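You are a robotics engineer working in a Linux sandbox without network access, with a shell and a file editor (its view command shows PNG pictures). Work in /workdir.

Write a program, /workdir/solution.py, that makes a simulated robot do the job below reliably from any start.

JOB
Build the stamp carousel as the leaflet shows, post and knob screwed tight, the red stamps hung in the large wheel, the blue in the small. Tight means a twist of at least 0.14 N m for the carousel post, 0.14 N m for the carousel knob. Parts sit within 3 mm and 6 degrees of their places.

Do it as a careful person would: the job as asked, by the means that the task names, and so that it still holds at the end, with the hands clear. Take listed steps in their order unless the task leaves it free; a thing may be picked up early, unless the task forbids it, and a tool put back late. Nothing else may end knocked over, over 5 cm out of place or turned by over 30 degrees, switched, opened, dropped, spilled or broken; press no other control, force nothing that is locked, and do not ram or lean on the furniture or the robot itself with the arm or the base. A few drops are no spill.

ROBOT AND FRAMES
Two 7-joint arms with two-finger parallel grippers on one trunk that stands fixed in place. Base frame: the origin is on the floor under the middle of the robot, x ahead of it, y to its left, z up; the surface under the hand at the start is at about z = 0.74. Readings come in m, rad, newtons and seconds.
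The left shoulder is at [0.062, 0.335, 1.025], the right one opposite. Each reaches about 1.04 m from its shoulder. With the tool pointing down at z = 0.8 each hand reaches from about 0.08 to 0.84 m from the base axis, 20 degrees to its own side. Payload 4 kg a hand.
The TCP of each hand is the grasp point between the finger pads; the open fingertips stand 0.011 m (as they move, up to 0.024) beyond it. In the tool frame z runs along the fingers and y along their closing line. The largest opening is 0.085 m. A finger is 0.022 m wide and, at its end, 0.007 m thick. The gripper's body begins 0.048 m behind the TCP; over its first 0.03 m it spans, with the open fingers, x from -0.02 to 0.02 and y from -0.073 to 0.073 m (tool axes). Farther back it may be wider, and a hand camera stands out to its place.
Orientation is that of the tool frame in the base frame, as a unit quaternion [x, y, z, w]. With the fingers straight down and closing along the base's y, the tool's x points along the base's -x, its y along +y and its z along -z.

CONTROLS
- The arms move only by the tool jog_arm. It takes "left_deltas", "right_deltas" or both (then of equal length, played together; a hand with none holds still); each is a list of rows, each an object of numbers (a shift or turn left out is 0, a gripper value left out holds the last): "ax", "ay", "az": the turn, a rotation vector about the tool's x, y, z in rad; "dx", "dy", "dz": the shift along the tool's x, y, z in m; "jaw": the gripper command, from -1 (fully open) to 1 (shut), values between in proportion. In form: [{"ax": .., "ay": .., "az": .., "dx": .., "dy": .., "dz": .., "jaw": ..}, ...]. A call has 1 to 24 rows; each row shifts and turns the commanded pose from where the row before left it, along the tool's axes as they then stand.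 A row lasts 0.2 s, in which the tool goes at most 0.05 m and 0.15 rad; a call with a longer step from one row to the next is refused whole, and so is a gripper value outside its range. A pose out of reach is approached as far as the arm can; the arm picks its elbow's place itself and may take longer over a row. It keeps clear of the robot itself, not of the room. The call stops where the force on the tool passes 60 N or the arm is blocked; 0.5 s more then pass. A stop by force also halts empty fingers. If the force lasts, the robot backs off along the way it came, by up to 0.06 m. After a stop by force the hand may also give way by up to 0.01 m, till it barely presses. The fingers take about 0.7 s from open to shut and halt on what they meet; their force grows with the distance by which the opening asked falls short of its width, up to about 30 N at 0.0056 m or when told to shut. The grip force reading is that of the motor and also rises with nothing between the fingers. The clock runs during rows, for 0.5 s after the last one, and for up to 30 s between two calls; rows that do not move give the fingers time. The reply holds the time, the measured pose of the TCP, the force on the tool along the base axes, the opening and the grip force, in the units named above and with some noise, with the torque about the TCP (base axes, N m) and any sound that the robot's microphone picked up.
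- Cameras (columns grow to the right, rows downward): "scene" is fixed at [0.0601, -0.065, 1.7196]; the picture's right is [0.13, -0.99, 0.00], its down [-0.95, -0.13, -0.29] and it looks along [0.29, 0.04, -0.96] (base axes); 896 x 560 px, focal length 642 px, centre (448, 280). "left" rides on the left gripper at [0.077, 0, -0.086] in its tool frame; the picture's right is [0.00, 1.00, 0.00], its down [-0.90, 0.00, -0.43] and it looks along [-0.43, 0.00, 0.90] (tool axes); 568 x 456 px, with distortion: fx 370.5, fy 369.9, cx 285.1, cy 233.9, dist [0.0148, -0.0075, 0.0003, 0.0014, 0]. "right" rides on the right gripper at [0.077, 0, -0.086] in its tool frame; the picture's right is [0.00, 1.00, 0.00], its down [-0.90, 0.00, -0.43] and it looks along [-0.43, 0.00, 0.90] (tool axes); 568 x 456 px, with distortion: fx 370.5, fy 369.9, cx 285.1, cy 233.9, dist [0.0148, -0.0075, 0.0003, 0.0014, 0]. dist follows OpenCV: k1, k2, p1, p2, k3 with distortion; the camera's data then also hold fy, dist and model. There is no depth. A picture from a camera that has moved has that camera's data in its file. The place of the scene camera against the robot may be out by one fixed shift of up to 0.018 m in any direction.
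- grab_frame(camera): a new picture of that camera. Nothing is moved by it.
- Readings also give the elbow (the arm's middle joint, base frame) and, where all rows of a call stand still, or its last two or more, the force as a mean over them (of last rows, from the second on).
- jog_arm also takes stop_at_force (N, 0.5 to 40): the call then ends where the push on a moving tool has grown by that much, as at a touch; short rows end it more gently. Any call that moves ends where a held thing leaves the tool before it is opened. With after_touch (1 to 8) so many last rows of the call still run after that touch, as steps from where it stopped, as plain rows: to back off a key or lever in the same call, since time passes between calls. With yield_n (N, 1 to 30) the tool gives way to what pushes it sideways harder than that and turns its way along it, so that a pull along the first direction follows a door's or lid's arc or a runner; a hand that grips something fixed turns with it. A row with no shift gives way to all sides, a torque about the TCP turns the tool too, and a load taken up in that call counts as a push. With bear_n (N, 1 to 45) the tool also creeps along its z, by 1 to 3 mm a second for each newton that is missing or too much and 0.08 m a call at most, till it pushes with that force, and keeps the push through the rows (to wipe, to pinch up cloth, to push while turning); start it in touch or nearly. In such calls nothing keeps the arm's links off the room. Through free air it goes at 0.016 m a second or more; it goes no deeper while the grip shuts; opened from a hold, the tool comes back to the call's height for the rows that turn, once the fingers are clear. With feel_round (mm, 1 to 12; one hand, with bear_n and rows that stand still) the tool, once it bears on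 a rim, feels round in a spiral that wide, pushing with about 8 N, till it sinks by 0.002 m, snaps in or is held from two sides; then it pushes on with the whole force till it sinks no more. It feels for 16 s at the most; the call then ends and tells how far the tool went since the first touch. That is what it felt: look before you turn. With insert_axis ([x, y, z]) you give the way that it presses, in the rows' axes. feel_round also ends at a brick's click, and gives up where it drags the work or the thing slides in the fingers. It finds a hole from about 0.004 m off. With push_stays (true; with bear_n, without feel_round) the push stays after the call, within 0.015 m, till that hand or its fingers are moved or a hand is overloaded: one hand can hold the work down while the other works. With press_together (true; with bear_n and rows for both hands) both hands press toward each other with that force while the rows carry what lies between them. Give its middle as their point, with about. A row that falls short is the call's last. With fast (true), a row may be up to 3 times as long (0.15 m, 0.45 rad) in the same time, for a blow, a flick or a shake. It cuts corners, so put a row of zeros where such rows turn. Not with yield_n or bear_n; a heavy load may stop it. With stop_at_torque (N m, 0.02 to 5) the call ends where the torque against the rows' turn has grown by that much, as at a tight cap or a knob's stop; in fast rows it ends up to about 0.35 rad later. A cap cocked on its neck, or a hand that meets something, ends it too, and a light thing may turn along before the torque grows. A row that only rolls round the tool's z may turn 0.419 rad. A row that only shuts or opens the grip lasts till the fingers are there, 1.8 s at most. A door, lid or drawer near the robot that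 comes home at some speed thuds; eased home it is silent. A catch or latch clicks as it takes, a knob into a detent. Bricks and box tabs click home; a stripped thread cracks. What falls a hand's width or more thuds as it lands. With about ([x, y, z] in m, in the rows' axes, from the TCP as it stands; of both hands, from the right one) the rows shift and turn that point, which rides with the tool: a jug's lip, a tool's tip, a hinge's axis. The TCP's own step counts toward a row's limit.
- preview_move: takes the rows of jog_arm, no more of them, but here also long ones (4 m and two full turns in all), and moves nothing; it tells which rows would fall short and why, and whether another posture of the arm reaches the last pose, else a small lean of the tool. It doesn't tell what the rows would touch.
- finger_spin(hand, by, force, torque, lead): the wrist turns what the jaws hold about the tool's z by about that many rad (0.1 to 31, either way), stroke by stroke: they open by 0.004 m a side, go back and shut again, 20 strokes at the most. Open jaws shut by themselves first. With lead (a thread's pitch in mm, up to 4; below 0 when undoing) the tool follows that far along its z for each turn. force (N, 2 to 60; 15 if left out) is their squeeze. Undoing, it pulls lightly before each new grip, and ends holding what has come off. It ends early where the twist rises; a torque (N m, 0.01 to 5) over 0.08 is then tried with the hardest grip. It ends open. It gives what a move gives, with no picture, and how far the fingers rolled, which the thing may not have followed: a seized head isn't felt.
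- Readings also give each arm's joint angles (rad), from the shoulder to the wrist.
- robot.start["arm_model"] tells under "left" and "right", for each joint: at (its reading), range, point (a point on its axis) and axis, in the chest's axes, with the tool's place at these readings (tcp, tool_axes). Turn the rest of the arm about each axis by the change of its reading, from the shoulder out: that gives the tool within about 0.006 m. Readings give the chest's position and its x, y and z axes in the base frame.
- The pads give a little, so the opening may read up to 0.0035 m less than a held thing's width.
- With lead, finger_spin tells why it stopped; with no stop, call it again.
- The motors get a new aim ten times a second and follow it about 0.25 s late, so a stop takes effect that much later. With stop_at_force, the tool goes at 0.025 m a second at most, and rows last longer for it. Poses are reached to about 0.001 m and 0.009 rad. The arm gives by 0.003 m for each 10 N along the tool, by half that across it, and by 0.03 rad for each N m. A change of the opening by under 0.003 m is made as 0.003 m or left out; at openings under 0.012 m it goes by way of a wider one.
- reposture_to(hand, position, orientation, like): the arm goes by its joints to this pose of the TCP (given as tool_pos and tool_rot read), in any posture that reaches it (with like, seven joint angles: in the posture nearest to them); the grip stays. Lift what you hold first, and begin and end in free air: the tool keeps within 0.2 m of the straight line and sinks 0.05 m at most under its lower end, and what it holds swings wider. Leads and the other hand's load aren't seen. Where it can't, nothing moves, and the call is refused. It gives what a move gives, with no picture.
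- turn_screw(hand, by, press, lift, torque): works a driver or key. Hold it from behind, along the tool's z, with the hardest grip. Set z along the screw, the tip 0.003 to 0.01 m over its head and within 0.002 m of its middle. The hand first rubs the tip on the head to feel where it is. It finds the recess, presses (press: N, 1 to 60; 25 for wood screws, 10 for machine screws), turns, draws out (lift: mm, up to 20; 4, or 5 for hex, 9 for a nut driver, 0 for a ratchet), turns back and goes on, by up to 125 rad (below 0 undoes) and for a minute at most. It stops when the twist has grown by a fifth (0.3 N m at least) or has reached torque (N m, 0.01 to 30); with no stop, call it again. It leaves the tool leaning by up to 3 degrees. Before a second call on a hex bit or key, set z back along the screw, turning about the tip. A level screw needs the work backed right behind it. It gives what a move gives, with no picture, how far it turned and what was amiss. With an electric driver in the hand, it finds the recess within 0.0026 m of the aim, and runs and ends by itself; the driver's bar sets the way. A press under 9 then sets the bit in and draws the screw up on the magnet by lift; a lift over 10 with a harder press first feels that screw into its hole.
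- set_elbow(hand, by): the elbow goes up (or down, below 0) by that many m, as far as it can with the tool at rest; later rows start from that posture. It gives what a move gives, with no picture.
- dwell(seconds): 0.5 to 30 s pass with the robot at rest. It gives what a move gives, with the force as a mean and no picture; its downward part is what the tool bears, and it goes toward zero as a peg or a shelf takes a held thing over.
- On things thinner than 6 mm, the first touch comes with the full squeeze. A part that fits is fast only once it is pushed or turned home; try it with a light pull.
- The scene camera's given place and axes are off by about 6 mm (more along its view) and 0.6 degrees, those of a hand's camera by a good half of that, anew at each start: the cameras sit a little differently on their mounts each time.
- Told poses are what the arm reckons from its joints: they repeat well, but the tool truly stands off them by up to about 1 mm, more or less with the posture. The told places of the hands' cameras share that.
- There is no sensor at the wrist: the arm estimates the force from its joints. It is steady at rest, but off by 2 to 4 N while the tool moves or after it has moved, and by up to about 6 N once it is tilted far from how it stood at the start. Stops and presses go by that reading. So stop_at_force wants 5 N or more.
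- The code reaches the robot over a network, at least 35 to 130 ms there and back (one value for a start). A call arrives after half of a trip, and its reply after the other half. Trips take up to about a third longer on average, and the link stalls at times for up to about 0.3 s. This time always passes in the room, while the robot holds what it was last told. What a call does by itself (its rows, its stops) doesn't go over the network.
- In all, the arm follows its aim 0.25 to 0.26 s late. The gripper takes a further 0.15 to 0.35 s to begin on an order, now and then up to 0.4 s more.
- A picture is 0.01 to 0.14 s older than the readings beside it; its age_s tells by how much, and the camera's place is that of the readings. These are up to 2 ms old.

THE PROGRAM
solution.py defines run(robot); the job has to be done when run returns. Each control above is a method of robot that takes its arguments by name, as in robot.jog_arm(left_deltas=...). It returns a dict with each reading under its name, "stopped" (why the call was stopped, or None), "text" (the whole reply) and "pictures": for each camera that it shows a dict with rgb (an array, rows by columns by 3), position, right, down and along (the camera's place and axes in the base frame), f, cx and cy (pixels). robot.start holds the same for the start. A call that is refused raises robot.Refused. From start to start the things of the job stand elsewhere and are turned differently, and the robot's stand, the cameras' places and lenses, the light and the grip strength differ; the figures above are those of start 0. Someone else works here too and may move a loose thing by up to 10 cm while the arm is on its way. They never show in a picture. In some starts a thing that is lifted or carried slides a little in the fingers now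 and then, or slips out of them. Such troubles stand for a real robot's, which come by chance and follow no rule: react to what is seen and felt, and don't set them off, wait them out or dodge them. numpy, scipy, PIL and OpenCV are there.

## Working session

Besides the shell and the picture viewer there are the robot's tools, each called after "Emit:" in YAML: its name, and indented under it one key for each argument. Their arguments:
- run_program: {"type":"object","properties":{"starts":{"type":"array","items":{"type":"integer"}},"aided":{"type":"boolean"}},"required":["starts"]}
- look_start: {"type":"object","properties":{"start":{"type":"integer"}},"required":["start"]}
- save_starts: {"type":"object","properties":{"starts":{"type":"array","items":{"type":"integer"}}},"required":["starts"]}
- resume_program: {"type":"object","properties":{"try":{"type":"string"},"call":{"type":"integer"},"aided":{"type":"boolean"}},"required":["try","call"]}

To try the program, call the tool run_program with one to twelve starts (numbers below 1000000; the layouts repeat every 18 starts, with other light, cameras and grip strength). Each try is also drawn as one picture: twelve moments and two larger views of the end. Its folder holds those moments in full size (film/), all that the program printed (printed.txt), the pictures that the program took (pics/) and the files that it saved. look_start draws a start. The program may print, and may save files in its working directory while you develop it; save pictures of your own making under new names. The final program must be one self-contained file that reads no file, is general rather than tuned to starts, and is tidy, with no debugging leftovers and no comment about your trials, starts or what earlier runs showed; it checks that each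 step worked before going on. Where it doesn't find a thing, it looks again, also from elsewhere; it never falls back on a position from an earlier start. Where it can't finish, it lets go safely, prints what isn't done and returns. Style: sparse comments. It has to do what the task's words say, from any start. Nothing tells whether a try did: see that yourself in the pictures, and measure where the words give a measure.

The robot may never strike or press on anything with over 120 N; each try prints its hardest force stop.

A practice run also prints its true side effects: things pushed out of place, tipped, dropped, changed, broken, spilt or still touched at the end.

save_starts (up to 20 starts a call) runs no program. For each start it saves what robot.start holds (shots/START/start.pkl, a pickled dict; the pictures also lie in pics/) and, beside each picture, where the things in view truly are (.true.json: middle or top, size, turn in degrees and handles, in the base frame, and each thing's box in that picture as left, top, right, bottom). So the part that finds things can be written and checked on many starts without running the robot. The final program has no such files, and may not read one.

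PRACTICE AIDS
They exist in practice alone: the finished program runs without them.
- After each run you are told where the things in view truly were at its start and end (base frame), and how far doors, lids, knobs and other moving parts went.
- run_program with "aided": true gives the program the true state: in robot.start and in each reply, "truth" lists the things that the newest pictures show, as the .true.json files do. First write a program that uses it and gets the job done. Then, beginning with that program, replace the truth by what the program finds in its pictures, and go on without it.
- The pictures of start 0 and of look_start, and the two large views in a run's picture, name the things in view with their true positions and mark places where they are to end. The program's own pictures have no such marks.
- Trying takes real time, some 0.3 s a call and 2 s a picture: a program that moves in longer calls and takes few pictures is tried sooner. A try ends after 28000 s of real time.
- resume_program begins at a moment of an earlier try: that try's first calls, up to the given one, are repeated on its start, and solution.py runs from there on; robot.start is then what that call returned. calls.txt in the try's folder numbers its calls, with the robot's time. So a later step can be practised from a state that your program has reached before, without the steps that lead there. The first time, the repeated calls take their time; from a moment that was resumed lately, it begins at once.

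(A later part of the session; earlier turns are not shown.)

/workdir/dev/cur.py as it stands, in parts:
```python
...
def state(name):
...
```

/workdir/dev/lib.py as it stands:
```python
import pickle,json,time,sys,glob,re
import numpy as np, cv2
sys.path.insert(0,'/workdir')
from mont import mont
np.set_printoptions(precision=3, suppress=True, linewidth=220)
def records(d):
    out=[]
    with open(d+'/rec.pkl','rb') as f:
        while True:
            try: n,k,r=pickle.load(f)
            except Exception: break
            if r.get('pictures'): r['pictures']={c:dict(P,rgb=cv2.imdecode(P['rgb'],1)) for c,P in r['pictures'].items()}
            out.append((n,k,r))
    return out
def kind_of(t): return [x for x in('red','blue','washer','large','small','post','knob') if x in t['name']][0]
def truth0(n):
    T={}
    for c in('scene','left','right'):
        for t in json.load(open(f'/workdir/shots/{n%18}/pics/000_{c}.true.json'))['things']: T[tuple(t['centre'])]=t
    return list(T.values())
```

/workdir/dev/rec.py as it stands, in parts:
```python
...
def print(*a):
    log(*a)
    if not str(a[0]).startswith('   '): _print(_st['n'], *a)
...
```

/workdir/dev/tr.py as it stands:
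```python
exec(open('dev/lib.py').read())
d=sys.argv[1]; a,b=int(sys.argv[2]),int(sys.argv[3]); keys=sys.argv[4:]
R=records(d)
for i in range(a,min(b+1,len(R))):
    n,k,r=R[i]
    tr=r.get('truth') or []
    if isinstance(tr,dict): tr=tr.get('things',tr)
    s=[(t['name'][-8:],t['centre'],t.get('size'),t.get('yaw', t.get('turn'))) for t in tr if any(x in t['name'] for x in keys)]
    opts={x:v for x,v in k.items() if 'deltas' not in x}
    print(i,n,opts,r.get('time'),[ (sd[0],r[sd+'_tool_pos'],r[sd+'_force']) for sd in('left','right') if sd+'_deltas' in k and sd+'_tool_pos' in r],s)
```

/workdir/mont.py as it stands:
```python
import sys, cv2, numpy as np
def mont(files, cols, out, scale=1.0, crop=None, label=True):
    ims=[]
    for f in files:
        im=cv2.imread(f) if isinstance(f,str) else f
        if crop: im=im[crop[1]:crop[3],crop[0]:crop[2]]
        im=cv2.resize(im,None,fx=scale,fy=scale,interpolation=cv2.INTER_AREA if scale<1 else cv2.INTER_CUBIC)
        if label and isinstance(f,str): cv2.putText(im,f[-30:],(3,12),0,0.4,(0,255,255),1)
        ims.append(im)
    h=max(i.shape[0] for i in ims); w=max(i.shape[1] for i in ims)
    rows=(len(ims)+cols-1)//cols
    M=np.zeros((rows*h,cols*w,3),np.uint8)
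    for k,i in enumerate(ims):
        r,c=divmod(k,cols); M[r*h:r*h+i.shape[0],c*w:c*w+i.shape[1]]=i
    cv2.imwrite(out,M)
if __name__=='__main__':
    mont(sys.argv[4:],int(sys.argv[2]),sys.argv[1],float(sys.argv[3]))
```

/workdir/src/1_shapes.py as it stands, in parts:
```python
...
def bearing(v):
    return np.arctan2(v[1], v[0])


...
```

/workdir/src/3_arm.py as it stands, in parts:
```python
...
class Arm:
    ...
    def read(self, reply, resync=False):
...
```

```bash
cd /workdir && cat src/6_build.py; echo -------; cat dev/inject.py dev/snap.py dev/rec.py dev/cur.py
```

```text
# ---------------------------------------------------------------- the carousel

# The leaflet's steps: a part with the heights over the mat (mm) of its seat and of the spindle's tip, or stamps with their wheel.
STEPS = [('washer', 80, 120), ('large', 85, 120), ('red', 'large'), ('post', 108, 120),
         ('washer', 184, 222), ('small', 189, 222), ('blue', 'small'), ('knob', 211, 222)]
STAMPS = {'large': 'red', 'small': 'blue'}
HANG = 0.039  # of a stamp's underside below its wheel's
TURNS = {'post': 4, 'knob': 6}  # from the first touch of the threads to the seat
SNUG, TIGHT = 0.2, (0.3, 0.24, 0.18)  # N m, with room for the error of the arm's estimate; less only where the fingers slip


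class Builder(Hands):
    def __init__(self, robot):
        super().__init__(robot)
        self.stack, self.hung, self.doubtful, self.step, self.troubled = [], {}, set(), STEPS[0], False

    def slot(self, wheel, k):
        """Its direction, and the place of the stamp that hangs in it."""
        _, pitch, slots = WHEELS[wheel.kind]
        angle = wheel.yaw + 2 * np.pi * k / slots
        return angle, wheel.o + pitch * MM * heading(angle) - HANG * UP

    def track(self, thing, views, shifts=(), least=0.4):
        """Measures the carousel by one of its parts, a wheel's turn also by its stamps; tells whether that part was seen."""
        laden, stamps = copy.copy(thing), [stamp for (wheel, _), stamp in self.hung.items() if wheel is thing]
        laden.riders = [stamp.seen_from(thing.o, thing.R) for stamp in stamps]
        seen = refit(laden, views, self.scene.without(thing, *stamps), shifts)
        log('   track', thing.kind, (seen.o - thing.o)[:2] * 1000, round(np.degrees(seen.yaw), 1), round(seen.support, 2), round(seen.shown, 2)) #DEV
        if seen.support < least or seen.shown < (0.12 if thing.kind in WHEELS else 0.3):
            return False
        thing.R = seen.R
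        seen = fit(Thing(thing.kind, seen.o, seen.R), views, self.scene.without(thing), slack(xy=0.001), (2, 1.2))
        for part in [self.scene.base] + self.stack:
            part.o = np.r_[seen.o[:2], part.o[2]]
        for (wheel, k), stamp in self.hung.items():
            stamp.o = self.slot(wheel, k)[1]
        return True

    def find_spindle(self, views):
        return any(self.track(t, views) for t in self.stack[::-1] + [self.scene.base] if t.kind != 'washer')

    def examine(self, views, least):
        """Also follows the carousel, checks its slots, and finds a part that was left on the spindle."""
        scene, wheels = self.scene, [t for t in self.stack if t.kind in WHEELS]
        self.hung = {slot: stamp for slot, stamp in self.hung.items() if stamp in scene.things}
        for thing in wheels or [scene.base]:
            near = nearest_views(views, thing.mark, 4)
            if not self.track(thing, near):
                spots = sorted((s for view in near for s in round_spots(view, thing.kind, thing.o[2])), key=lambda s: -s[0])
                self.track(thing, near, [p - thing.o for _, p in spots[:3]], 0.55)
        for wheel, k in ((wheel, k) for wheel in wheels for k in range(WHEELS[wheel.kind][2])):
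            angle, place = self.slot(wheel, k)
            stamp = self.hung.get((wheel, k)) or Thing(STAMPS[wheel.kind], place)
            seen = refit(stamp, nearest_views(views, stamp.mark, 4), scene.without(stamp), np.outer([0.005, 0.01], heading(angle)))
            log('   slot', wheel.kind, k, (wheel, k) in self.hung, (seen.o - stamp.o)[:2] * 1000, round(seen.support, 2), round(seen.shown, 2)) #DEV
            if stamp in scene.things and seen.shown > 0.5 and seen.support < 0.25:
                scene.forget(self.hung.pop((wheel, k)))
            elif stamp not in scene.things and seen.support > least and scene.missing(stamp.kind):
                stamp.loose, self.hung[wheel, k] = False, stamp
                scene.things.append(stamp)
            if stamp in scene.things and seen.support > least and apart(seen.o, place) > 0.0025:
                self.doubtful.add((wheel, k))
        super().examine(views, least)
        kind, *heights = self.step
        if len(heights) == 2 and scene.missing(kind):
            fits = [fit(Thing(kind, scene.base.at(z * MM)), nearest_views(views, scene.base.at(z * MM), 4), scene.without(),
                        slack(xy=0.001, z=0.002), (3, 1.5)) for z in range(heights[0], heights[1] + 2, 4)]
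            if kind in WHEELS:
                fits = [refit(t, nearest_views(views, t.o, 4), scene.without()) for t in fits]
            best = max(fits, key=lambda t: t.support)
            log('   on the spindle?', kind, best.o, best.support) #DEV
            scene.things += [best] * bool(best.support > least)

    def on_spindle(self, thing):
        return apart(thing.o, self.scene.base.o) < 0.005 and thing.tilt < 0.25

    def clear_ground(self):
        """Moves one part that stands too near the spindle; tells whether there was one."""
        near = [t for t in self.scene.loose() if t.kind != 'large' and not self.on_spindle(t)
                and np.hypot(*(t.points - self.scene.base.o)[:, :2].T).min() < KEEP_CLEAR]
        if near:
            self.move_aside(near[0])
        return bool(near)

    def stand_up(self):
        """Sees to one tipped part, while there is most room for that; tells whether none was left that can be got at."""
        return not any(self.shift(t) for t in self.scene.loose() if t.tilt > 0.25 and t in self.scene.things)

    def available(self, kind):
        if not self.scene.loose(kind):
            self.search()
        if not self.scene.loose(kind):
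            raise Unfinished('a %s cannot be found' % NAMES[kind])
        return self.scene.loose(kind)

    def handiness(self, arm, thing):
        """Lower is better; over 1 the arm cannot take the part where it is."""
        stretch = arm.stretch(np.r_[thing.mark + 0.02 * UP, 0, 0])
        return 2.0 if stretch > 0.98 else 0.6 * stretch + 0.3 * (arm is not self.arm)

    def mount(self, kind, seat, tip):
        """Makes one attempt to put a part on the spindle; tells whether it is on."""
        scene = self.scene
        seat, tip = scene.base.o[2] + seat * MM, scene.base.o[2] + tip * MM
        above = np.r_[scene.base.o[:2], tip + 0.06, 0, 0]
        arm, thing = min(itertools.product(self.arms, self.available(kind)), key=lambda o: self.handiness(*o)
                         + 3 * (o[0].stretch(above) > 0.98) + (o[1].tilt > 0.25) - 2 * self.on_spindle(o[1]))
        yaw = bearing(scene.base.o - arm.shoulder) + arm.sign * (2.6 if kind in TURNS else 1.6)
        if kind in WHEELS and not self.on_spindle(thing) and self.travel(arm, above + [0, 0, 0, yaw, 0]):
            if not self.find_spindle([arm.look()]):  # now, as the wheel will hide it
                raise Mishap('the carousel is not where it was')
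        if not self.fetch(arm, thing, yaw):
            return False
        if not self.on_spindle(thing):
            self.lift(arm)
            self.line_up(arm, seat, tip, yaw)
        self.thread(arm, seat + TURNS.get(kind, 0) * PITCH * MM, tip)
        if kind in TURNS:
            self.screw(arm)
        thing.o, thing.R = np.r_[scene.base.o[:2], seat], spin(thing.yaw)
        self.release(arm)
        seen = refit(thing, [arm.look()], scene.without(thing))
        log('   mounted', (seen.o - thing.o) * 1000, round(seen.support, 2), round(seen.shown, 2)) #DEV
        if seen.support < 0.3:
            scene.forget(thing)
            raise Mishap('the %s is not on its seat' % NAMES[kind])
        thing.R, thing.loose = seen.R, False
        self.stack.append(thing)
        return True

    def line_up(self, arm, seat, tip, easy):
        """Brings the held part just over the spindle's tip, at about the easy yaw."""
        thing, base = arm.held, self.scene.base

        def over(z, yaw):
            return pose_at(np.r_[base.o[:2], z], arm.hold.o, yaw, lean(arm.hold))
        yaws = yaws_like(easy, 0.5)
        if thing.kind in WHEELS:  # two slots lie along the mat, as the leaflet shows them
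            yaws = yaws_like(arm.pose[3] + self.scene.mat.yaw + np.pi / 2 - thing.yaw, 2 * np.pi / WHEELS[thing.kind][2])
        for yaw in sorted(yaws, key=lambda a: abs(a - easy))[:5]:
            if self.travel(arm, over(tip + 0.02, yaw), then=[over(seat, yaw)]):
                break
        else:
            raise Mishap('the %s hand does not reach the spindle' % arm.side)
        view = self.check_hold(arm, 0.05 if thing.kind in TURNS else 0.15)
        if thing.kind not in WHEELS and not self.find_spindle([view]):
            raise Mishap('the carousel is not where it was')
        arm.settle(over(tip + 0.004, yaw))
        log('mount', thing.kind, arm.side, arm.pose, 'off', (thing.o - base.o)[:2] * 1000) #DEV

    def thread(self, arm, rest, tip):
        """Lowers the held part over the spindle till it rests at that height, feeling round where it catches."""
        thing = arm.held
        leeway = 0.003 if thing.kind in TURNS else 0.012  # a loose fit slides down the rest by itself

        def lower(z, stride):
            return thing.o[2] < z or arm.creep(raised(arm.pose, z - thing.o[2]), stride=stride)
        for _ in range(3):
            lower(max(rest, tip - 0.016), 0.001) and lower(rest + 0.003, 0.003) and lower(rest - 0.0015, 0.001)
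            if thing.o[2] > rest + leeway and thing.kind in TURNS:
                self.measure_hold(arm)
            log('   lowered', (thing.o[2] - rest) * 1000, arm.reply[arm.side + '_force']) #DEV
            if thing.o[2] > rest + leeway:
                arm.feel(3 if thing.o[2] > tip - 0.004 else 2)
            if thing.o[2] < rest + 0.003 or (thing.o[2] < rest + leeway and not lower(rest, 0.002)):
                return
        raise Mishap('the %s does not go down the spindle' % NAMES[thing.kind])

    def screw(self, arm):
        """Screws the part down, and checks by the turns it took that the twist comes from its seat."""
        thing, turns = arm.held, 0.0
        needed = TURNS[thing.kind]
        while turns < needed + 3:
            rolled, snug = arm.twist(4 * np.pi, SNUG)
            turns += max(rolled / (2 * np.pi), 0.25)
            if snug and turns < needed / 2:
                arm.twist(-2 * np.pi * (turns + 2), 1.0)
                break
            if (snug or turns > needed + 1) and any(arm.twist(0.5, torque, force=60)[1] for torque in TIGHT):
                return
        if arm.opening > (GRIPS[thing.kind][1] + 3) * MM:
            self.release(arm)
            self.scene.forget(thing)
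        raise Mishap('the thread of the %s did not take' % NAMES[thing.kind])

    def hanging_poses(self, arm, wheel, k, hold):
        """The ways into a slot, best first: a cost, and the poses beside the rim, in the slot and at rest."""
        angle, place = self.slot(wheel, k)
        beside = place + (wheel.radius + hold.radius + 0.01 - apart(place, wheel.o)) * heading(angle)
        ways = []
        for swing, cost in ((0, 0), (0.45, 0.5), (-0.45, 0.5), (np.pi, 1.5), (np.pi - 0.45, 2), (np.pi + 0.45, 2)):
            for yaw in yaws_like(angle + swing, 2 * np.pi):
                way = [pose_at(point + up * UP, hold.o, yaw, lean(hold)) for point, up in ((beside, 0.013), (place, 0.013), (place, 0.0005))]
                strain = max(map(arm.strain, way))
                if strain < 1:
                    ways.append((cost + 2 * strain ** 4 + self.tries(way[0]), way))
        return sorted(ways, key=lambda w: w[0])

    def ways_in(self, arm, wheel, k):
        """The best ways into a slot for a stamp that is yet to be taken: cost, poses and hold. Leaning, the hand reaches farther."""
        kind, ways = STAMPS[wheel.kind], []
        for tilt in (0, -0.2, 0.2):
            axes = frame([0, 0, 0, 0, tilt])
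            hold = Thing(kind, [0, 0, TIP] - GRIPS[kind][0] * MM * axes[2], axes.T)
            ways += [(cost + 6 * abs(tilt), way, hold) for cost, way in self.hanging_poses(arm, wheel, k, hold)]
        return sorted(ways, key=lambda w: w[0])[:4]

    def in_the_way(self, poses, hold):
        return [t for t in self.scene.loose() if min(self.scene.gaps(poses, 0.032, hold, self.scene.without(t))) < 0.005]

    def hang(self, kind, wheel):
        """Makes one attempt to hang a stamp; tells whether the wheel was full."""
        scene, wheel = self.scene, next(t for t in self.stack if t.kind == wheel)
        for k in [k for w, k in self.doubtful if w is wheel]:
            self.revisit(wheel, k)
        empty = [k for k in range(WHEELS[wheel.kind][2]) if (wheel, k) not in self.hung]
        if not empty:
            return True
        stamps, choices = self.available(kind), []

        def far(arm, point):
            return np.linalg.norm(point - self.other(arm).shoulder) - np.linalg.norm(point - arm.shoulder)
        for arm, k in itertools.product(self.arms, empty):
            for cost, way, hold in self.ways_in(arm, wheel, k):
                obstacles = self.in_the_way(way, hold)
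                for stamp in stamps:
                    others = [t for t in obstacles if t is not stamp]
                    trouble = 3 * (self.handiness(arm, stamp) > 1) + (stamp.tilt > 0.25) + 2 * len(others) + 0.5 * cost
                    # Each hand begins with the stamps and slots that the other one reaches worst.
                    order = 0.3 * (arm is not self.arm) - far(arm, stamp.o) - far(arm, way[1][:3])
                    choices.append((trouble + order, arm, k, way[0], stamp, others))
        if not choices:
            raise Unfinished('a slot of the %s is out of reach' % NAMES[wheel.kind])
        _, arm, k, planned, stamp, others = min(choices, key=lambda c: c[0])
        if others:
            self.move_aside(others[0])
        if others or not self.fetch(arm, stamp, *planned[3:]):
            return False
        self.lift(arm)
        for k, way in ((j, way) for j in sorted(empty, key=lambda j: j != k) for _, way in self.hanging_poses(arm, wheel, j, arm.hold)):
            if min(scene.gaps(way, 0.032, arm.hold, [stamp, wheel])) > 0.002 and self.travel(arm, way[0], then=way[1:]):
                self.tried.append(way[0])
                self.insert(arm, wheel, k)
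                self.check_slot(arm, wheel, k)
                return False
        self.tried.append(planned)
        raise Mishap('no free slot can be reached')

    def insert(self, arm, wheel, k):
        """Slides the held stamp into the slot beside it and lets it down."""
        stamp, view, yaw = arm.held, self.check_hold(arm, 0.12), arm.pose[3]
        in_view = np.cos(yaw - self.slot(wheel, k)[0]) > 0  # else the fingers hide the wheel
        if in_view and not self.track(wheel, [view]):
            raise Mishap('the carousel is not where it was')
        ways, place = [way for _, way in self.hanging_poses(arm, wheel, k, arm.hold)], self.slot(wheel, k)[1]
        beside, inside, rest = min(ways or [[arm.pose] * 3], key=lambda way: abs(way[0][3] - yaw))
        if arm.creep(beside, inside) and apart(stamp.o, place) < 0.005:
            arm.creep(rest, stride=0.003)
        if stamp.o[2] > place[2] + 0.003:
            self.measure_hold(arm)
        log('hang', stamp.kind, k, arm.side, arm.pose, 'off', (stamp.o - place) * 1000, arm.reply[arm.side + '_force']) #DEV
        if stamp.o[2] > place[2] + 0.003 or stamp.tilt > 0.12:
            arm.move(level(arm.pose, inside[2]), beside, stride=0.01)
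            raise Mishap('the stamp did not go into the slot')
        self.release(arm)
        stamp.o, stamp.R, stamp.loose, self.hung[wheel, k] = place, np.eye(3), False, stamp

    def check_slot(self, arm, wheel, k):
        """Looks at the hung stamp under the hand, and sets it right if it is off its place."""
        for _ in range(3):
            stamp, views = self.hung.pop((wheel, k)), [arm.look()]
            self.track(wheel, views)
            angle, place = self.slot(wheel, k)
            stamp.o, self.hung[wheel, k] = place, stamp
            seen = refit(stamp, views, self.scene.without(stamp), AROUND + [0.01 * heading(angle)])
            log('   hung', (seen.o - stamp.o) * 1000, round(seen.support, 2), round(seen.shown, 2)) #DEV
            if seen.support < 0.35:
                self.scene.forget(stamp)
                raise Mishap('the stamp did not stay in its slot')
            if apart(seen.o, place) < 0.0025:
                return
            stamp.o, (tips, width) = seen.o, MM * np.array(GRIPS[stamp.kind])
            self.close_on(arm, stamp, pose_at(stamp.at(tips + 0.002), [0, 0, TIP], *arm.pose[3:]), width)
            rest = pose_at(place, arm.hold.o, arm.pose[3], lean(arm.hold))
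            arm.creep(raised(arm.pose, 0.004), raised(rest, 0.004), rest, stride=0.003)
            self.release(arm)
        print('A %s may be off its place.' % NAMES[stamp.kind])

    def revisit(self, wheel, k):
        self.doubtful.remove((wheel, k))
        ways = sorted(((cost, arm, way[2]) for arm in self.arms for cost, way, _ in self.ways_in(arm, wheel, k)), key=lambda w: w[0])
        for _, arm, rest in ways:
            if (wheel, k) in self.hung and self.travel(arm, raised(rest, 0.04), then=[rest], opening=0.034):
                return self.check_slot(arm, wheel, k)

    def persist(self, attempt, patience):
        """Repeats the attempt, recovering from so many mishaps, till it says that it is done; tells whether it did."""
        for _ in range(60):
            try:
                if self.troubled:
                    self.recover()
                    self.search()
                    self.troubled = False
                if attempt():
                    return True
            except Mishap as mishap:
                print('Trouble: %s.' % mishap)
                self.troubled, patience = True, patience - 1
                if patience < 0:
                    break
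        return False

    def do(self, step):
        self.step = step
        self.persist(self.stand_up, 2)
        if not self.persist(lambda: not self.clear_ground() and (self.hang if len(step) == 2 else self.mount)(*step), 12):
            raise Unfinished('the %s could not be put in place' % NAMES[step[0]])

    def review(self):
        """Looks the carousel over and hangs again any stamp that has come out."""
        self.examine(self.views_over(self.arm, SURVEY[3:]), 0.56)
        for step in STEPS:
            if len(step) == 2:
                self.do(step)


def run(robot):
    builder = Builder(robot)
    to_do = [(NAMES[step[0]] + 's' * (len(step) == 2), functools.partial(builder.do, step)) for step in STEPS]
    to_do = [('finding the parts', builder.survey)] + to_do + [('the last check', builder.review)]
    try:
        while to_do:
            to_do[0][1]()
            del to_do[0]
        print('The carousel is built.')
    except (Unfinished, Mishap, robot.Refused) as reason:
        print('Stopped: %s. Not done: %s.' % (reason, ', '.join(name for name, _ in to_do)))
    builder.leave()
-------


# ---- dev: lets go of parts on purpose
_rng = None; _drops = {}; _send = Arm.send; _travel = Hands.travel; _plan = {}
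def _tr(B, arm, goal, then=(), opening=None):
    global _rng
    if _rng is None: _rng = np.random.default_rng(int(B.scene.base.o[0] * 1e7) + int(B.scene.base.o[1] * 1e7 + 1e7))
    _plan.clear()
    if arm.held and _drops.get(arm.held.kind, 0) < INJECT[arm.held.kind][0] and _rng.random() < INJECT[arm.held.kind][1]:
        _plan['share'] = _rng.random()
    try: return _travel(B, arm, goal, then, opening)
    finally: _plan.clear()
_move = Arm.move
def _mv(arm, *path, stride=0.045, opening=None, **o):
    if arm.held and 'share' in _plan:
        poses = [pose for a, b in zip((arm.pose, *path), path) for pose in (*between(a, [b], stride, 0.135), b)]
        k = int(_plan.pop('share') * len(poses)); first = max(0, k - 12)
        _drops[arm.held.kind] = _drops.get(arm.held.kind, 0) + 1
        for i in range(0, first, 24): arm.jog(poses[i:min(first, i + 24)])
        part = poses[first:k + 3]; rows = arm.rows(part); rows[k - first]['jaw'] = jaw(arm.opening + 0.008)
        print('INJECT', arm.held.kind, poses[k])
        arm.send(rows + [{}] * 2); arm.send([{'jaw': 1}]); arm.read(arm.robot.dwell(seconds=2), resync=True)
        if arm.dropped: raise Mishap('the %s slipped out of the fingers' % NAMES[arm.held.kind])
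        return _move(arm, path[-1], stride=stride)
    return _move(arm, *path, stride=stride, opening=opening, **o)
Arm.move = _mv; Hands.travel = _tr
INJECT = {'washer': (2, 0.5), 'large': (1, 0.6), 'small': (1, 0.6), 'red': (2, 0.3), 'blue': (2, 0.5), 'post': (1, 0.8), 'knob': (1, 0.8)}


# ---- dev snapshots
import sys as _sys, types as _ty, pickle as _pk2
_m = _sys.modules['snap'] = _ty.ModuleType('snap')
for _c in (Thing, Scene, Arm, Builder):
    _c.__module__ = 'snap'; setattr(_m, _c.__name__, _c)
def _snap(B):
    keep = B.robot, [a.reply for a in B.arms]
    for x in [B] + B.arms: x.robot = None
    for a in B.arms: a.reply = None
    try: _pk2.dump(B, open('B_%d.pkl' % _st['n'], 'wb'))
    finally:
        for x in [B] + B.arms: x.robot = keep[0]
        for a, r in zip(B.arms, keep[1]): a.reply = r
def _hook(name):
    f = getattr(Builder, name)
    def g(B, *a, **k):
        _snap(B); return f(B, *a, **k)
    setattr(Builder, name, g)
for _n in ('shift', 'search', 'set_down', 'mount', 'hang', 'review'): _hook(_n)


# ---- dev recorder
import pickle as _pk, time as _tm
np.set_printoptions(precision=3, suppress=True, linewidth=200)
_log = open('log.txt', 'w'); _print = print; _st = {'n': 0, 't': 0}
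def log(*a):
    _print('%4d %4.0f' % (_st['n'], _st['t']), *a, file=_log, flush=True)
def print(*a):
    log(*a)
    if not str(a[0]).startswith('   '): _print(_st['n'], *a)
class _Rec:
    def __init__(s, robot):
        s._r = robot; s.start = robot.start; s.Refused = robot.Refused; s._f = open('rec.pkl', 'wb'); s._put('start', {}, robot.start); s.t0=_tm.time()
    def _put(s, name, k, r):
        r = dict(r)
        if r.get('pictures'): r['pictures'] = {c: dict(P, rgb=cv2.imencode('.png', P['rgb'])[1]) for c, P in r['pictures'].items()}
        _pk.dump((name, k, r), s._f); s._f.flush()
    def __getattr__(s, name):
        f = getattr(s._r, name)
        def g(**k):
            t=_tm.time(); _st['n'] += 1
            try: r = f(**k)
            except s.Refused as e:
                s._put(name, k, {'refused': str(e)}); print('REFUSED', name, str(e)[:200]); raise
            r['real'] = _tm.time()-t; _st['t'] = r.get('time', _st['t'])
            s._put(name, k, r)
            for l in r['text'].split('\n'):
                if name != 'grab_frame' and not l.startswith(('time', 'left_', 'right_', 'chest', 'left joints', 'right joints', 'every row', 'truth', 'stopped')): log('      |', l[:260])
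            return r
        return g
_run = run
def run(robot):
    r = _Rec(robot)
    _run(r)
    _print('real', round(_tm.time()-r.t0), 'cpu', round(_tm.process_time()))
exec(open('dev/lib.py').read())
exec(''.join(open(f).read() for f in sorted(glob.glob('src/*.py'))))
log=print
import types
sys.modules['snap']=types.ModuleType('snap'); sys.modules['snap'].__dict__.update(View=View,Thing=Thing,Scene=Scene,Arm=Arm,Builder=Builder)
def state(name):
    B=pickle.load(open('runs/%s/B_%s.pkl'%tuple(name.rsplit('_',1)),'rb'))
    class Rb:
        start=records('runs/'+name.rsplit('_',1)[0])[0][2]
        class Refused(Exception): pass
    fresh=Builder(Rb)
    for k,v in fresh.__dict__.items(): B.__dict__.setdefault(k,v)
    for a,f in zip(B.arms,fresh.arms):
        for k,v in f.__dict__.items(): a.__dict__.setdefault(k,v)
    return B
def view_of(B,R,i):
    side=R[i][1]['camera']; arm=[a for a in B.arms if a.side==side][0]
    j=i
    while side+'_tool_pos' not in R[j][2]: j-=1
    a=copy.copy(arm); a.held=None; a.read(R[j][2],True); v=View(R[i][2]['pictures'][side],a); return v
```

```bash
cd /workdir && cp -r src dev/src_016 && cat dev/pic.py | head -30; ls runs/016_start15 | grep B_ | tr '\n' ' '; echo; grep -v '   try' runs/016_start15/log.txt | cut -c1-160 | grep -v -e '   slot' -e 'no way' -e '   track' | awk '$1>=380 && $1<=450' | head -50
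```

```text
# usage: pic.py out scale dir:call[:x0,y0,x1,y1] ...
exec(open('dev/lib.py').read())
out,scale=sys.argv[1],float(sys.argv[2]); ims=[]; cache={}
for a in sys.argv[3:]:
    p=a.split(':'); d='runs/'+p[0]
    if d not in cache: cache[d]=records(d)
    n,k,r=cache[d][int(p[1])]
    im=list(r['pictures'].values())[0]['rgb']
    if len(p)>2:
        x0,y0,x1,y1=map(int,p[2].split(',')); im=im[y0:y1,x0:x1]
    im=cv2.resize(im,None,fx=scale,fy=scale,interpolation=cv2.INTER_CUBIC)[...,::-1].copy()
    cv2.putText(im,p[0][-8:]+':'+p[1],(4,14),0,0.45,(0,255,255),1); ims.append(im)
H=max(i.shape[0] for i in ims); W=max(i.shape[1] for i in ims); c=max(1,min(len(ims),1750//W))
M=np.zeros((H*-(-len(ims)//c),W*c,3),np.uint8)
for j,i in enumerate(ims): M[j//c*H:j//c*H+i.shape[0],j%c*W:j%c*W+i.shape[1]]=i
cv2.imwrite('view/'+out+'.png',M)
B_111.pkl B_135.pkl B_152.pkl B_170.pkl B_188.pkl B_206.pkl B_224.pkl B_236.pkl B_245.pkl B_259.pkl B_268.pkl B_286.pkl B_296.pkl B_313.pkl B_322.pkl B_339.pkl B_348.pkl B_365.pkl B_374.pkl B_391.pkl B_400.pkl B_41.pkl B_417.pkl B_426.pkl B_436.pkl B_445.pkl B_455.pkl B_464.pkl B_474.pkl B_483.pkl B_493.pkl B_50.pkl B_502.pkl B_512.pkl B_521.pkl B_531.pkl B_540.pkl B_55.pkl B_550.pkl B_559.pkl B_569.pkl B_578.pkl B_588.pkl B_597.pkl B_607.pkl B_616.pkl B_64.pkl B_82.pkl B_91.pkl 
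 383  563 inspected red [ 0.404 -0.179  0.764] [-0.301  0.95  -0.079] 94.51781868486492 0.8159411569104962
 385  569 drag red right [ 0.391 -0.14   0.777 -1.326  0.5  ] 0.034678341834567965 0.003466404797431266
 388  577       short right [ 0.405 -0.198  0.78  -1.326  0.5  ] [-6.733 31.828  0.264] [-0.9, 1.0, 0.3] stopped in row 10 (right hand): the force on the tool c
 391  582       short right [ 0.407 -0.199  0.838 -1.323  0.502] [ -7.549  32.755 -53.731] [-0.2, 1.6, -0.7] stopped in row 4 (right hand): the force on the too
 391  582 search 0 ['red'] [ 0.397 -0.158  0.76 ]
 409  598 inspected red [ 0.41  -0.205  0.765] [-0.26   0.963 -0.075] 94.28061466284389 0.8142682712954948
 411  604 drag red right [ 0.395 -0.164  0.777 -1.791  0.5  ] 0.03704000245563907 0.005269338090193968
 414  611       short right [ 0.382 -0.223  0.78  -1.791  0.5  ] [11.588 51.664 -0.736] [-0.6, 0.0, -0.2] stopped in row 6 (right hand): the force on the tool c
 417  617 search 0 ['red'] [ 0.395 -0.163  0.761]
 435  634 inspected red [ 0.408 -0.21   0.764] [-0.244  0.968 -0.058] 93.33446904023131 0.7937845666033295
 435  634 Trouble: no hand can get at the red stamp.
 436  640 search 0 [] [ 0.396 -0.161  0.762]
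```

```bash
cd /workdir && for s in 3 11 14; do ls runs/016_start$s | grep B_ | sed 's/B_//;s/.pkl//' | sort -n | tr '\n' ' '; echo; done; cat dev/lib.py | head -40
```

```text
40 49 57 67 75 89 98 104 113 122 127 136 142 151 160 168 187 203 212 236 255 260 270 289 298 316 333 347 356 365 373 390 404 414 423 432 450 468 485 502 510 528 551 571 588 597 611 620 634 643 657 666 681 690 706 716 730 739 754 764 779 788 808 817 826 851 869 882 891 908 927 942 951 961 970 980 989 999 1008 1018 1027 1037 1046 1056 1065 1075 1084 1094 1103 1113 1122 1132 1141 
40 61 78 87 114 127 136 153 171 189 206 220 229 246 264 290 303 313 321 330 339 348 349 367 368 387 388 407 408 427 428 447 448 467 468 487 488 507 508 527 
40 50 58 67 72 81 102 110 119 142 155 164 182 196 205 223 241 259 278 297 306 325 349 363 449 
import pickle,json,time,sys,glob,re
import numpy as np, cv2
sys.path.insert(0,'/workdir')
from mont import mont
np.set_printoptions(precision=3, suppress=True, linewidth=220)
def records(d):
    out=[]
    with open(d+'/rec.pkl','rb') as f:
        while True:
            try: n,k,r=pickle.load(f)
            except Exception: break
            if r.get('pictures'): r['pictures']={c:dict(P,rgb=cv2.imdecode(P['rgb'],1)) for c,P in r['pictures'].items()}
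            out.append((n,k,r))
    return out
def kind_of(t): return [x for x in('red','blue','washer','large','small','post','knob') if x in t['name']][0]
def truth0(n):
    T={}
    for c in('scene','left','right'):
        for t in json.load(open(f'/workdir/shots/{n%18}/pics/000_{c}.true.json'))['things']: T[tuple(t['centre'])]=t
    return list(T.values())
```

```bash
cd /workdir && python - <<'E'
exec(open('dev/cur.py').read())
for n in ('016_start15_426','016_start3_951','016_start11_339','016_start3_588'):
    B=state(n); print(n, 'base',B.scene.base.o, 'leaflet', B.scene.leaflet[0], np.degrees(bearing(B.scene.leaflet[1][:,0])))
    for t in B.scene.things: print('   ',t.kind,t.o,round(np.degrees(t.tilt)),t.loose)
R=records('runs/016_start15'); print([i for i in range(424,436) if R[i][0]=='grab_frame'])
R=records('runs/016_start3'); print([i for i in range(940,962) if R[i][0]=='grab_frame'], [i for i in range(585,612) if R[i][0]=='grab_frame'])
R=records('runs/016_start11'); print([i for i in range(330,350) if R[i][0]=='grab_frame'])
E
```

```text
016_start15_426 base [ 0.423 -0.04   0.749] leaflet [ 0.608 -0.075  0.74 ] 2.290610042638516
    base [ 0.423 -0.04   0.749] 0 False
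    large [ 0.423 -0.04   0.834] 0 False
    small [ 0.524 -0.289  0.749] 0 True
    red [ 0.476 -0.011  0.795] 0 False
    red [ 0.37  -0.068  0.795] 0 False
    red [ 0.421 -0.1    0.795] 0 False
    red [ 0.372 -0.008  0.795] 0 False
    red [0.425 0.02  0.795] 0 False
    blue [ 0.35  -0.33   0.749] 0 True
    blue [ 0.404 -0.234  0.749] 0 True
    blue [ 0.31  -0.155  0.749] 0 True
    washer [ 0.377 -0.185  0.757] 0 True
    washer [ 0.423 -0.04   0.829] 0 False
    post [ 0.513 -0.18   0.749] 0 True
    knob [ 0.426 -0.324  0.749] 0 True
    peg [ 0.377 -0.185  0.749] 0 False
    peg [ 0.438 -0.185  0.749] 0 False
    cup [ 0.513 -0.18   0.749] 0 False
    blue [0.343 0.08  0.749] 0 True
    red [ 0.408 -0.21   0.765] 94 True
016_start3_951 base [0.523 0.061 0.749] leaflet [0.734 0.138 0.74 ] -0.5729386976835024
    base [0.523 0.061 0.749] 0 False
    red [0.518 0.001 0.795] 0 False
    red [0.474 0.095 0.795] 0 False
    red [0.572 0.027 0.795] 0 False
    red [0.528 0.121 0.795] 0 False
    blue [0.524 0.099 0.899] 0 False
    blue [0.522 0.023 0.899] 0 False
    washer [0.523 0.061 0.933] 0 False
    post [0.523 0.061 0.857] 0 False
    peg [ 0.538 -0.085  0.749] 0 False
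    peg [ 0.478 -0.085  0.749] 0 False
    cup [ 0.614 -0.081  0.749] 0 False
    washer [0.523 0.061 0.829] 0 False
    large [0.523 0.061 0.834] 0 False
    knob [0.565 0.24  0.749] 0 True
    red [0.577 0.087 0.795] 0 False
    red [0.469 0.035 0.795] 0 False
    small [0.523 0.061 0.938] 0 False
    blue [0.485 0.062 0.899] 0 False
    blue [ 0.704 -0.025  0.75 ] 90 True
016_start11_339 base [0.473 0.009 0.749] leaflet [0.68  0.059 0.74 ] -10.757967088390028
    base [0.473 0.009 0.749] 0 False
    small [ 0.533 -0.226  0.749] 0 True
    red [ 0.524 -0.023  0.795] 0 False
    red [0.422 0.042 0.795] 0 False
    red [ 0.42  -0.018  0.795] 0 False
    red [0.526 0.037 0.795] 0 False
    blue [ 0.381 -0.221  0.749] 0 True
    blue [ 0.37  -0.146  0.749] 0 True
    blue [ 0.447 -0.18   0.749] 0 True
    blue [ 0.4   -0.275  0.749] 0 True
    washer [0.473 0.009 0.829] 0 False
    post [0.473 0.009 0.857] 0 False
    knob [ 0.305 -0.048  0.749] 0 True
    peg [ 0.428 -0.136  0.749] 0 False
    peg [ 0.488 -0.136  0.749] 0 False
    cup [ 0.564 -0.131  0.749] 0 False
    large [0.473 0.009 0.834] 0 False
    red [0.475 0.069 0.795] 0 False
    red [ 0.47  -0.051  0.795] 0 False
016_start3_588 base [0.523 0.06  0.749] leaflet [0.734 0.138 0.74 ] -0.5729386976835024
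    base [0.523 0.06  0.749] 0 False
    red [ 0.518 -0.     0.795] 0 False
    red [0.474 0.094 0.795] 0 False
    red [0.572 0.025 0.795] 0 False
    red [0.528 0.119 0.795] 0 False
    blue [0.394 0.112 0.749] 0 True
    blue [ 0.393 -0.077  0.749] 0 True
    blue [ 0.357 -0.009  0.749] 0 True
    blue [ 0.337 -0.231  0.74 ] 0 True
    washer [0.523 0.06  0.933] 0 False
    post [0.523 0.06  0.857] 0 False
    peg [ 0.538 -0.085  0.749] 0 False
    peg [ 0.478 -0.085  0.749] 0 False
    cup [ 0.614 -0.081  0.749] 0 False
    washer [0.523 0.06  0.829] 0 False
    large [0.523 0.06  0.834] 0 False
    knob [0.565 0.24  0.749] 0 True
    red [0.577 0.085 0.795] 0 False
    red [0.469 0.034 0.795] 0 False
[426, 429, 432, 435]
[945, 948, 951, 954, 957, 960] [591, 594, 597, 600, 603, 606, 609]
[330, 334, 336, 342, 345, 348]
```

```bash
cd /workdir && python dev/pic.py out 1.0 016_start15:432 016_start3:957 016_start11:345 016_start3:606 016_start14:349 016_start15:382 2>&1 | tail -1
```

```text
IndexError: list index out of range
```

```bash
cd /workdir && python dev/pic.py out 1.0 016_start15:432 016_start3:957 016_start11:345 016_start3:606 2>&1 | tail -1
```

```text
(no output)
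```

View /workdir/view/out.png

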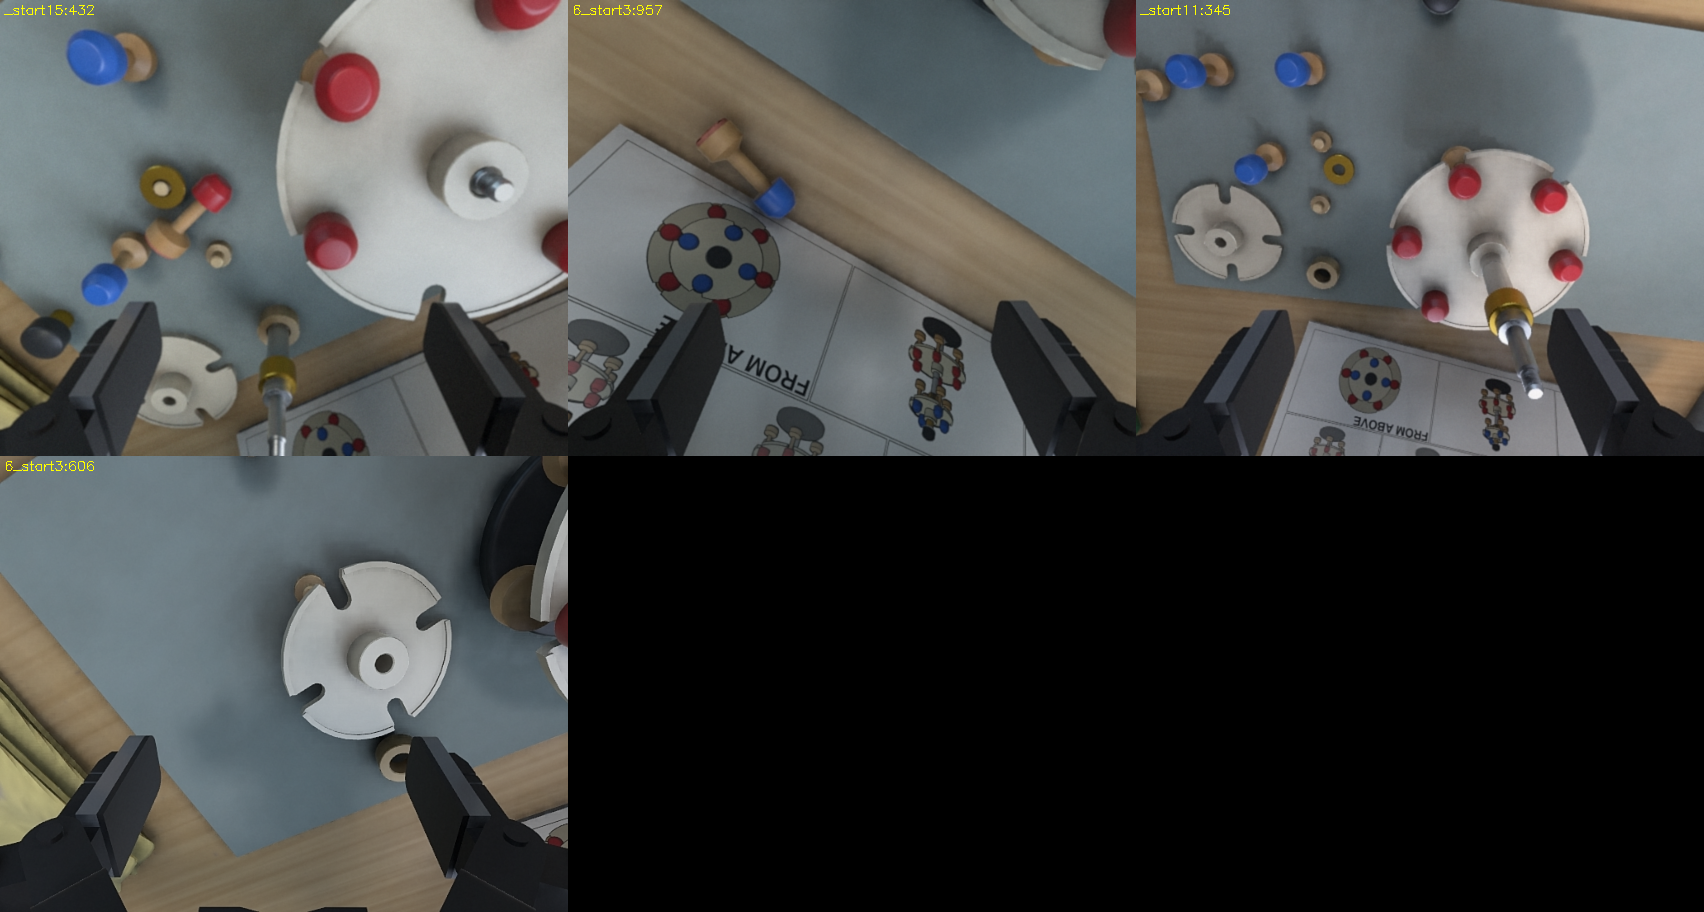

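```bash
cd /workdir && grep -v '   try' runs/016_start11/log.txt | cut -c1-220 | grep -v -e '   slot' -e 'no way' -e '   track' | awk '$1>=300 && $1<=340' | head -40; python dev/tr.py runs/016_start11 312 340 washer | head -30; python - <<'E'
exec(open('dev/cur.py').read())
R=records('runs/016_start11')
for i in range(314,338):
    n,k,r=R[i]
    if n=='jog_arm': print(i,[a for a in k if 'deltas' in a], np.array(r['right_tool_pos']), r['right_opening'], r['right_force'], (r['stopped'] or '')[:60])
E
```

```text
 300  542 INJECT washer [ 0.428 -0.135  0.838 -3.665  0.   ]
 303  549 Trouble: the washer slipped out of the fingers.
 303  549 search 0 ['washer'] [ 0.427 -0.132  0.819]
 315  569 pick washer right [ 0.44  -0.12   0.776 -2.094  0.3  ] room 0.0058 4
 316  569    sight [-0.974 -0.048  0.   ] 0.78 0.85
 318  573    sight [ 0.008 -0.154  0.   ] 0.79 0.85
 319  575    grip 0.0
 320  577 Trouble: the washer was not gripped.
 321  580 search 0 ['washer'] [ 0.441 -0.117  0.751]
 323  585       short right [ 0.379 -0.085  1.    -0.487  0.   ] [ 1.162 -0.534  1.7  ] [1.3, 0.0, 1.1] 
 333  603 pick washer left [ 0.44  -0.118  0.776  1.047 -0.3  ] room 0.0075 8
 334  603    sight [0.983 1.518 0.   ] 0.71 0.81
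 336  607    sight [0.162 0.036 0.   ] 0.78 0.7
 337  609    grip 0.0
 338  610 Trouble: the washer was not gripped.
 339  614 search 0 ['washer'] [ 0.443 -0.114  0.751]
312 jog_arm {} 559.0 [('r', [0.3937, -0.1927, 1.0002], [-1.8, -1.5, 0.4])] [('s washer', [0.473, 0.01, 0.831], [0.028, 0.028, 0.005], 7.0), ('s washer', [0.442, -0.116, 0.751], [0.028, 0.028, 0.005], 14.0)]
313 grab_frame {'camera': 'right'} None [] [('s washer', [0.473, 0.01, 0.831], [0.028, 0.028, 0.005], 7.0), ('s washer', [0.442, -0.116, 0.751], [0.028, 0.028, 0.005], 14.0)]
314 preview_move {} None [] [('s washer', [0.473, 0.01, 0.831], [0.028, 0.028, 0.005], 7.0), ('s washer', [0.442, -0.116, 0.751], [0.028, 0.028, 0.005], 14.0)]
315 jog_arm {} 569.2 [('r', [0.4404, -0.1204, 0.8426], [-0.6, -0.9, 0.3])] [('s washer', [0.473, 0.01, 0.831], [0.028, 0.028, 0.005], 7.0), ('s washer', [0.442, -0.116, 0.751], [0.028, 0.028, 0.005], 14.0)]
316 grab_frame {'camera': 'right'} None [] [('s washer', [0.473, 0.01, 0.831], [0.028, 0.028, 0.005], 7.0), ('s washer', [0.442, -0.116, 0.751], [0.028, 0.028, 0.005], 14.0)]
317 jog_arm {'stop_at_force': 8} 573.4 [('r', [0.439, -0.12, 0.7766], [-2.5, -1.7, 1.8])] [('s washer', [0.473, 0.01, 0.831], [0.028, 0.028, 0.005], 7.0), ('s washer', [0.442, -0.116, 0.751], [0.028, 0.028, 0.005], 14.0)]
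318 grab_frame {'camera': 'right'} None [] [('s washer', [0.473, 0.01, 0.831], [0.028, 0.028, 0.005], 7.0), ('s washer', [0.442, -0.116, 0.751], [0.028, 0.028, 0.005], 14.0)]
319 jog_arm {} 574.9 [('r', [0.4415, -0.121, 0.7795], [0.4, -2.9, 5.9])] [('s washer', [0.473, 0.01, 0.831], [0.028, 0.028, 0.005], 7.0), ('s washer', [0.442, -0.114, 0.751], [0.028, 0.028, 0.005], 13.0)]
320 jog_arm {} 577.0 [('r', [0.4414, -0.1211, 0.7795], [-2.3, -1.1, 1.2])] [('s washer', [0.473, 0.01, 0.831], [0.028, 0.028, 0.005], 7.0), ('s washer', [0.442, -0.114, 0.751], [0.028, 0.028, 0.005], 13.0)]
321 jog_arm {'stop_at_force': 8} 580.2 [('r', [0.4395, -0.1204, 0.8373], [-2.4, -1.6, -0.8])] [('s washer', [0.473, 0.01, 0.831], [0.028, 0.028, 0.005], 7.0), ('s washer', [0.442, -0.114, 0.751], [0.028, 0.028, 0.005], 13.0)]
322 preview_move {} None [] [('s washer', [0.473, 0.01, 0.831], [0.028, 0.028, 0.005], 7.0), ('s washer', [0.442, -0.114, 0.751], [0.028, 0.028, 0.005], 13.0)]
323 jog_arm {} 584.7 [('r', [0.3799, -0.0851, 1.0017], [1.3, 0.0, 1.1])] [('s washer', [0.473, 0.01, 0.831], [0.028, 0.028, 0.005], 7.0), ('s washer', [0.442, -0.114, 0.751], [0.028, 0.028, 0.005], 13.0)]
324 grab_frame {'camera': 'right'} None [] [('s washer', [0.473, 0.01, 0.831], [0.028, 0.028, 0.005], 7.0), ('s washer', [0.442, -0.114, 0.751], [0.028, 0.028, 0.005], 13.0)]
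325 preview_move {} None [] [('s washer', [0.473, 0.01, 0.831], [0.028, 0.028, 0.005], 7.0), ('s washer', [0.442, -0.114, 0.751], [0.028, 0.028, 0.005], 13.0)]
326 jog_arm {} 586.7 [('r', [0.4718, -0.0548, 1.0192], [-1.2, -1.7, -0.1])] [('s washer', [0.473, 0.01, 0.831], [0.028, 0.028, 0.005], 7.0), ('s washer', [0.442, -0.114, 0.751], [0.028, 0.028, 0.005], 13.0)]
327 grab_frame {'camera': 'right'} None [] [('s washer', [0.473, 0.01, 0.831], [0.028, 0.028, 0.005], 7.0), ('s washer', [0.442, -0.114, 0.751], [0.028, 0.028, 0.005], 13.0)]
328 preview_move {} None [] [('s washer', [0.473, 0.01, 0.831], [0.028, 0.028, 0.005], 7.0), ('s washer', [0.442, -0.114, 0.751], [0.028, 0.028, 0.005], 13.0)]
329 jog_arm {} 588.9 [('r', [0.4055, -0.1781, 0.9999], [-1.9, -1.9, 0.4])] [('s washer', [0.473, 0.01, 0.831], [0.028, 0.028, 0.005], 7.0), ('s washer', [0.442, -0.114, 0.751], [0.028, 0.028, 0.005], 13.0)]
330 grab_frame {'camera': 'right'} None [] [('s washer', [0.473, 0.01, 0.831], [0.028, 0.028, 0.005], 7.0), ('s washer', [0.442, -0.114, 0.751], [0.028, 0.028, 0.005], 13.0)]
331 jog_arm {} 597.7 [('r', [0.3793, -0.4999, 1.0806], [0.4, -0.5, 1.3])] [('s washer', [0.473, 0.01, 0.831], [0.028, 0.028, 0.005], 7.0), ('s washer', [0.442, -0.114, 0.751], [0.028, 0.028, 0.005], 13.0)]
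332 preview_move {} None [] [('s washer', [0.473, 0.01, 0.831], [0.028, 0.028, 0.005], 7.0), ('s washer', [0.442, -0.114, 0.751], [0.028, 0.028, 0.005], 13.0)]
333 jog_arm {} 602.9 [('l', [0.4397, -0.1176, 0.8414], [-1.3, -1.2, 2.0])] [('s washer', [0.473, 0.01, 0.831], [0.028, 0.028, 0.005], 7.0), ('s washer', [0.442, -0.114, 0.751], [0.028, 0.028, 0.005], 13.0)]
334 grab_frame {'camera': 'left'} None [] [('s washer', [0.473, 0.01, 0.831], [0.028, 0.028, 0.005], 7.0), ('s washer', [0.442, -0.114, 0.751], [0.028, 0.028, 0.005], 13.0)]
335 jog_arm {'stop_at_force': 8} 607.1 [('l', [0.4412, -0.1164, 0.7756], [-0.4, -1.2, 0.4])] [('s washer', [0.473, 0.01, 0.831], [0.028, 0.028, 0.005], 7.0), ('s washer', [0.442, -0.114, 0.751], [0.028, 0.028, 0.005], 13.0)]
336 grab_frame {'camera': 'left'} None [] [('s washer', [0.473, 0.01, 0.831], [0.028, 0.028, 0.005], 7.0), ('s washer', [0.442, -0.114, 0.751], [0.028, 0.028, 0.005], 13.0)]
337 jog_arm {} 608.9 [('l', [0.4411, -0.118, 0.7798], [-1.2, -0.9, 0.5])] [('s washer', [0.473, 0.01, 0.831], [0.028, 0.028, 0.005], 7.0), ('s washer', [0.452, -0.119, 0.751], [0.028, 0.028, 0.005], -15.0)]
338 jog_arm {} 610.3 [('l', [0.441, -0.1179, 0.7797], [-0.5, -0.2, 0.3])] [('s washer', [0.473, 0.01, 0.831], [0.028, 0.028, 0.005], 7.0), ('s washer', [0.452, -0.119, 0.751], [0.028, 0.028, 0.005], -15.0)]
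339 jog_arm {'stop_at_force': 8} 613.5 [('l', [0.4412, -0.118, 0.84], [-1.1, -1.4, -0.2])] [('s washer', [0.473, 0.01, 0.831], [0.028, 0.028, 0.005], 7.0), ('s washer', [0.452, -0.119, 0.751], [0.028, 0.028, 0.005], -15.0)]
340 preview_move {} None [] [('s washer', [0.473, 0.01, 0.831], [0.028, 0.028, 0.005], 7.0), ('s washer', [0.452, -0.119, 0.751], [0.028, 0.028, 0.005], -15.0)]
315 ['right_deltas'] [ 0.44  -0.12   0.843] 0.04 [-0.6, -0.9, 0.3] 
317 ['right_deltas'] [ 0.439 -0.12   0.777] 0.0397 [-2.5, -1.7, 1.8] 
319 ['right_deltas'] [ 0.442 -0.121  0.779] 0.0 [0.4, -2.9, 5.9] 
320 ['right_deltas'] [ 0.441 -0.121  0.779] 0.04 [-2.3, -1.1, 1.2] 
321 ['right_deltas'] [ 0.44  -0.12   0.837] 0.04 [-2.4, -1.6, -0.8] 
323 ['right_deltas'] [ 0.38  -0.085  1.002] 0.0853 [1.3, 0.0, 1.1] 
326 ['right_deltas'] [ 0.472 -0.055  1.019] 0.0853 [-1.2, -1.7, -0.1] 
329 ['right_deltas'] [ 0.406 -0.178  1.   ] 0.0853 [-1.9, -1.9, 0.4] 
331 ['right_deltas'] [ 0.379 -0.5    1.081] 0.0853 [0.4, -0.5, 1.3] 
333 ['left_deltas'] [ 0.379 -0.5    1.081] 0.0853 [0.1, -2.0, 0.8] 
335 ['left_deltas'] [ 0.379 -0.5    1.081] 0.0853 [0.1, -1.9, 0.7] 
337 ['left_deltas'] [ 0.379 -0.5    1.081] 0.0853 [0.5, -1.5, 1.0] stopped in row 1 (left hand): the held thing left the tool; 
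```

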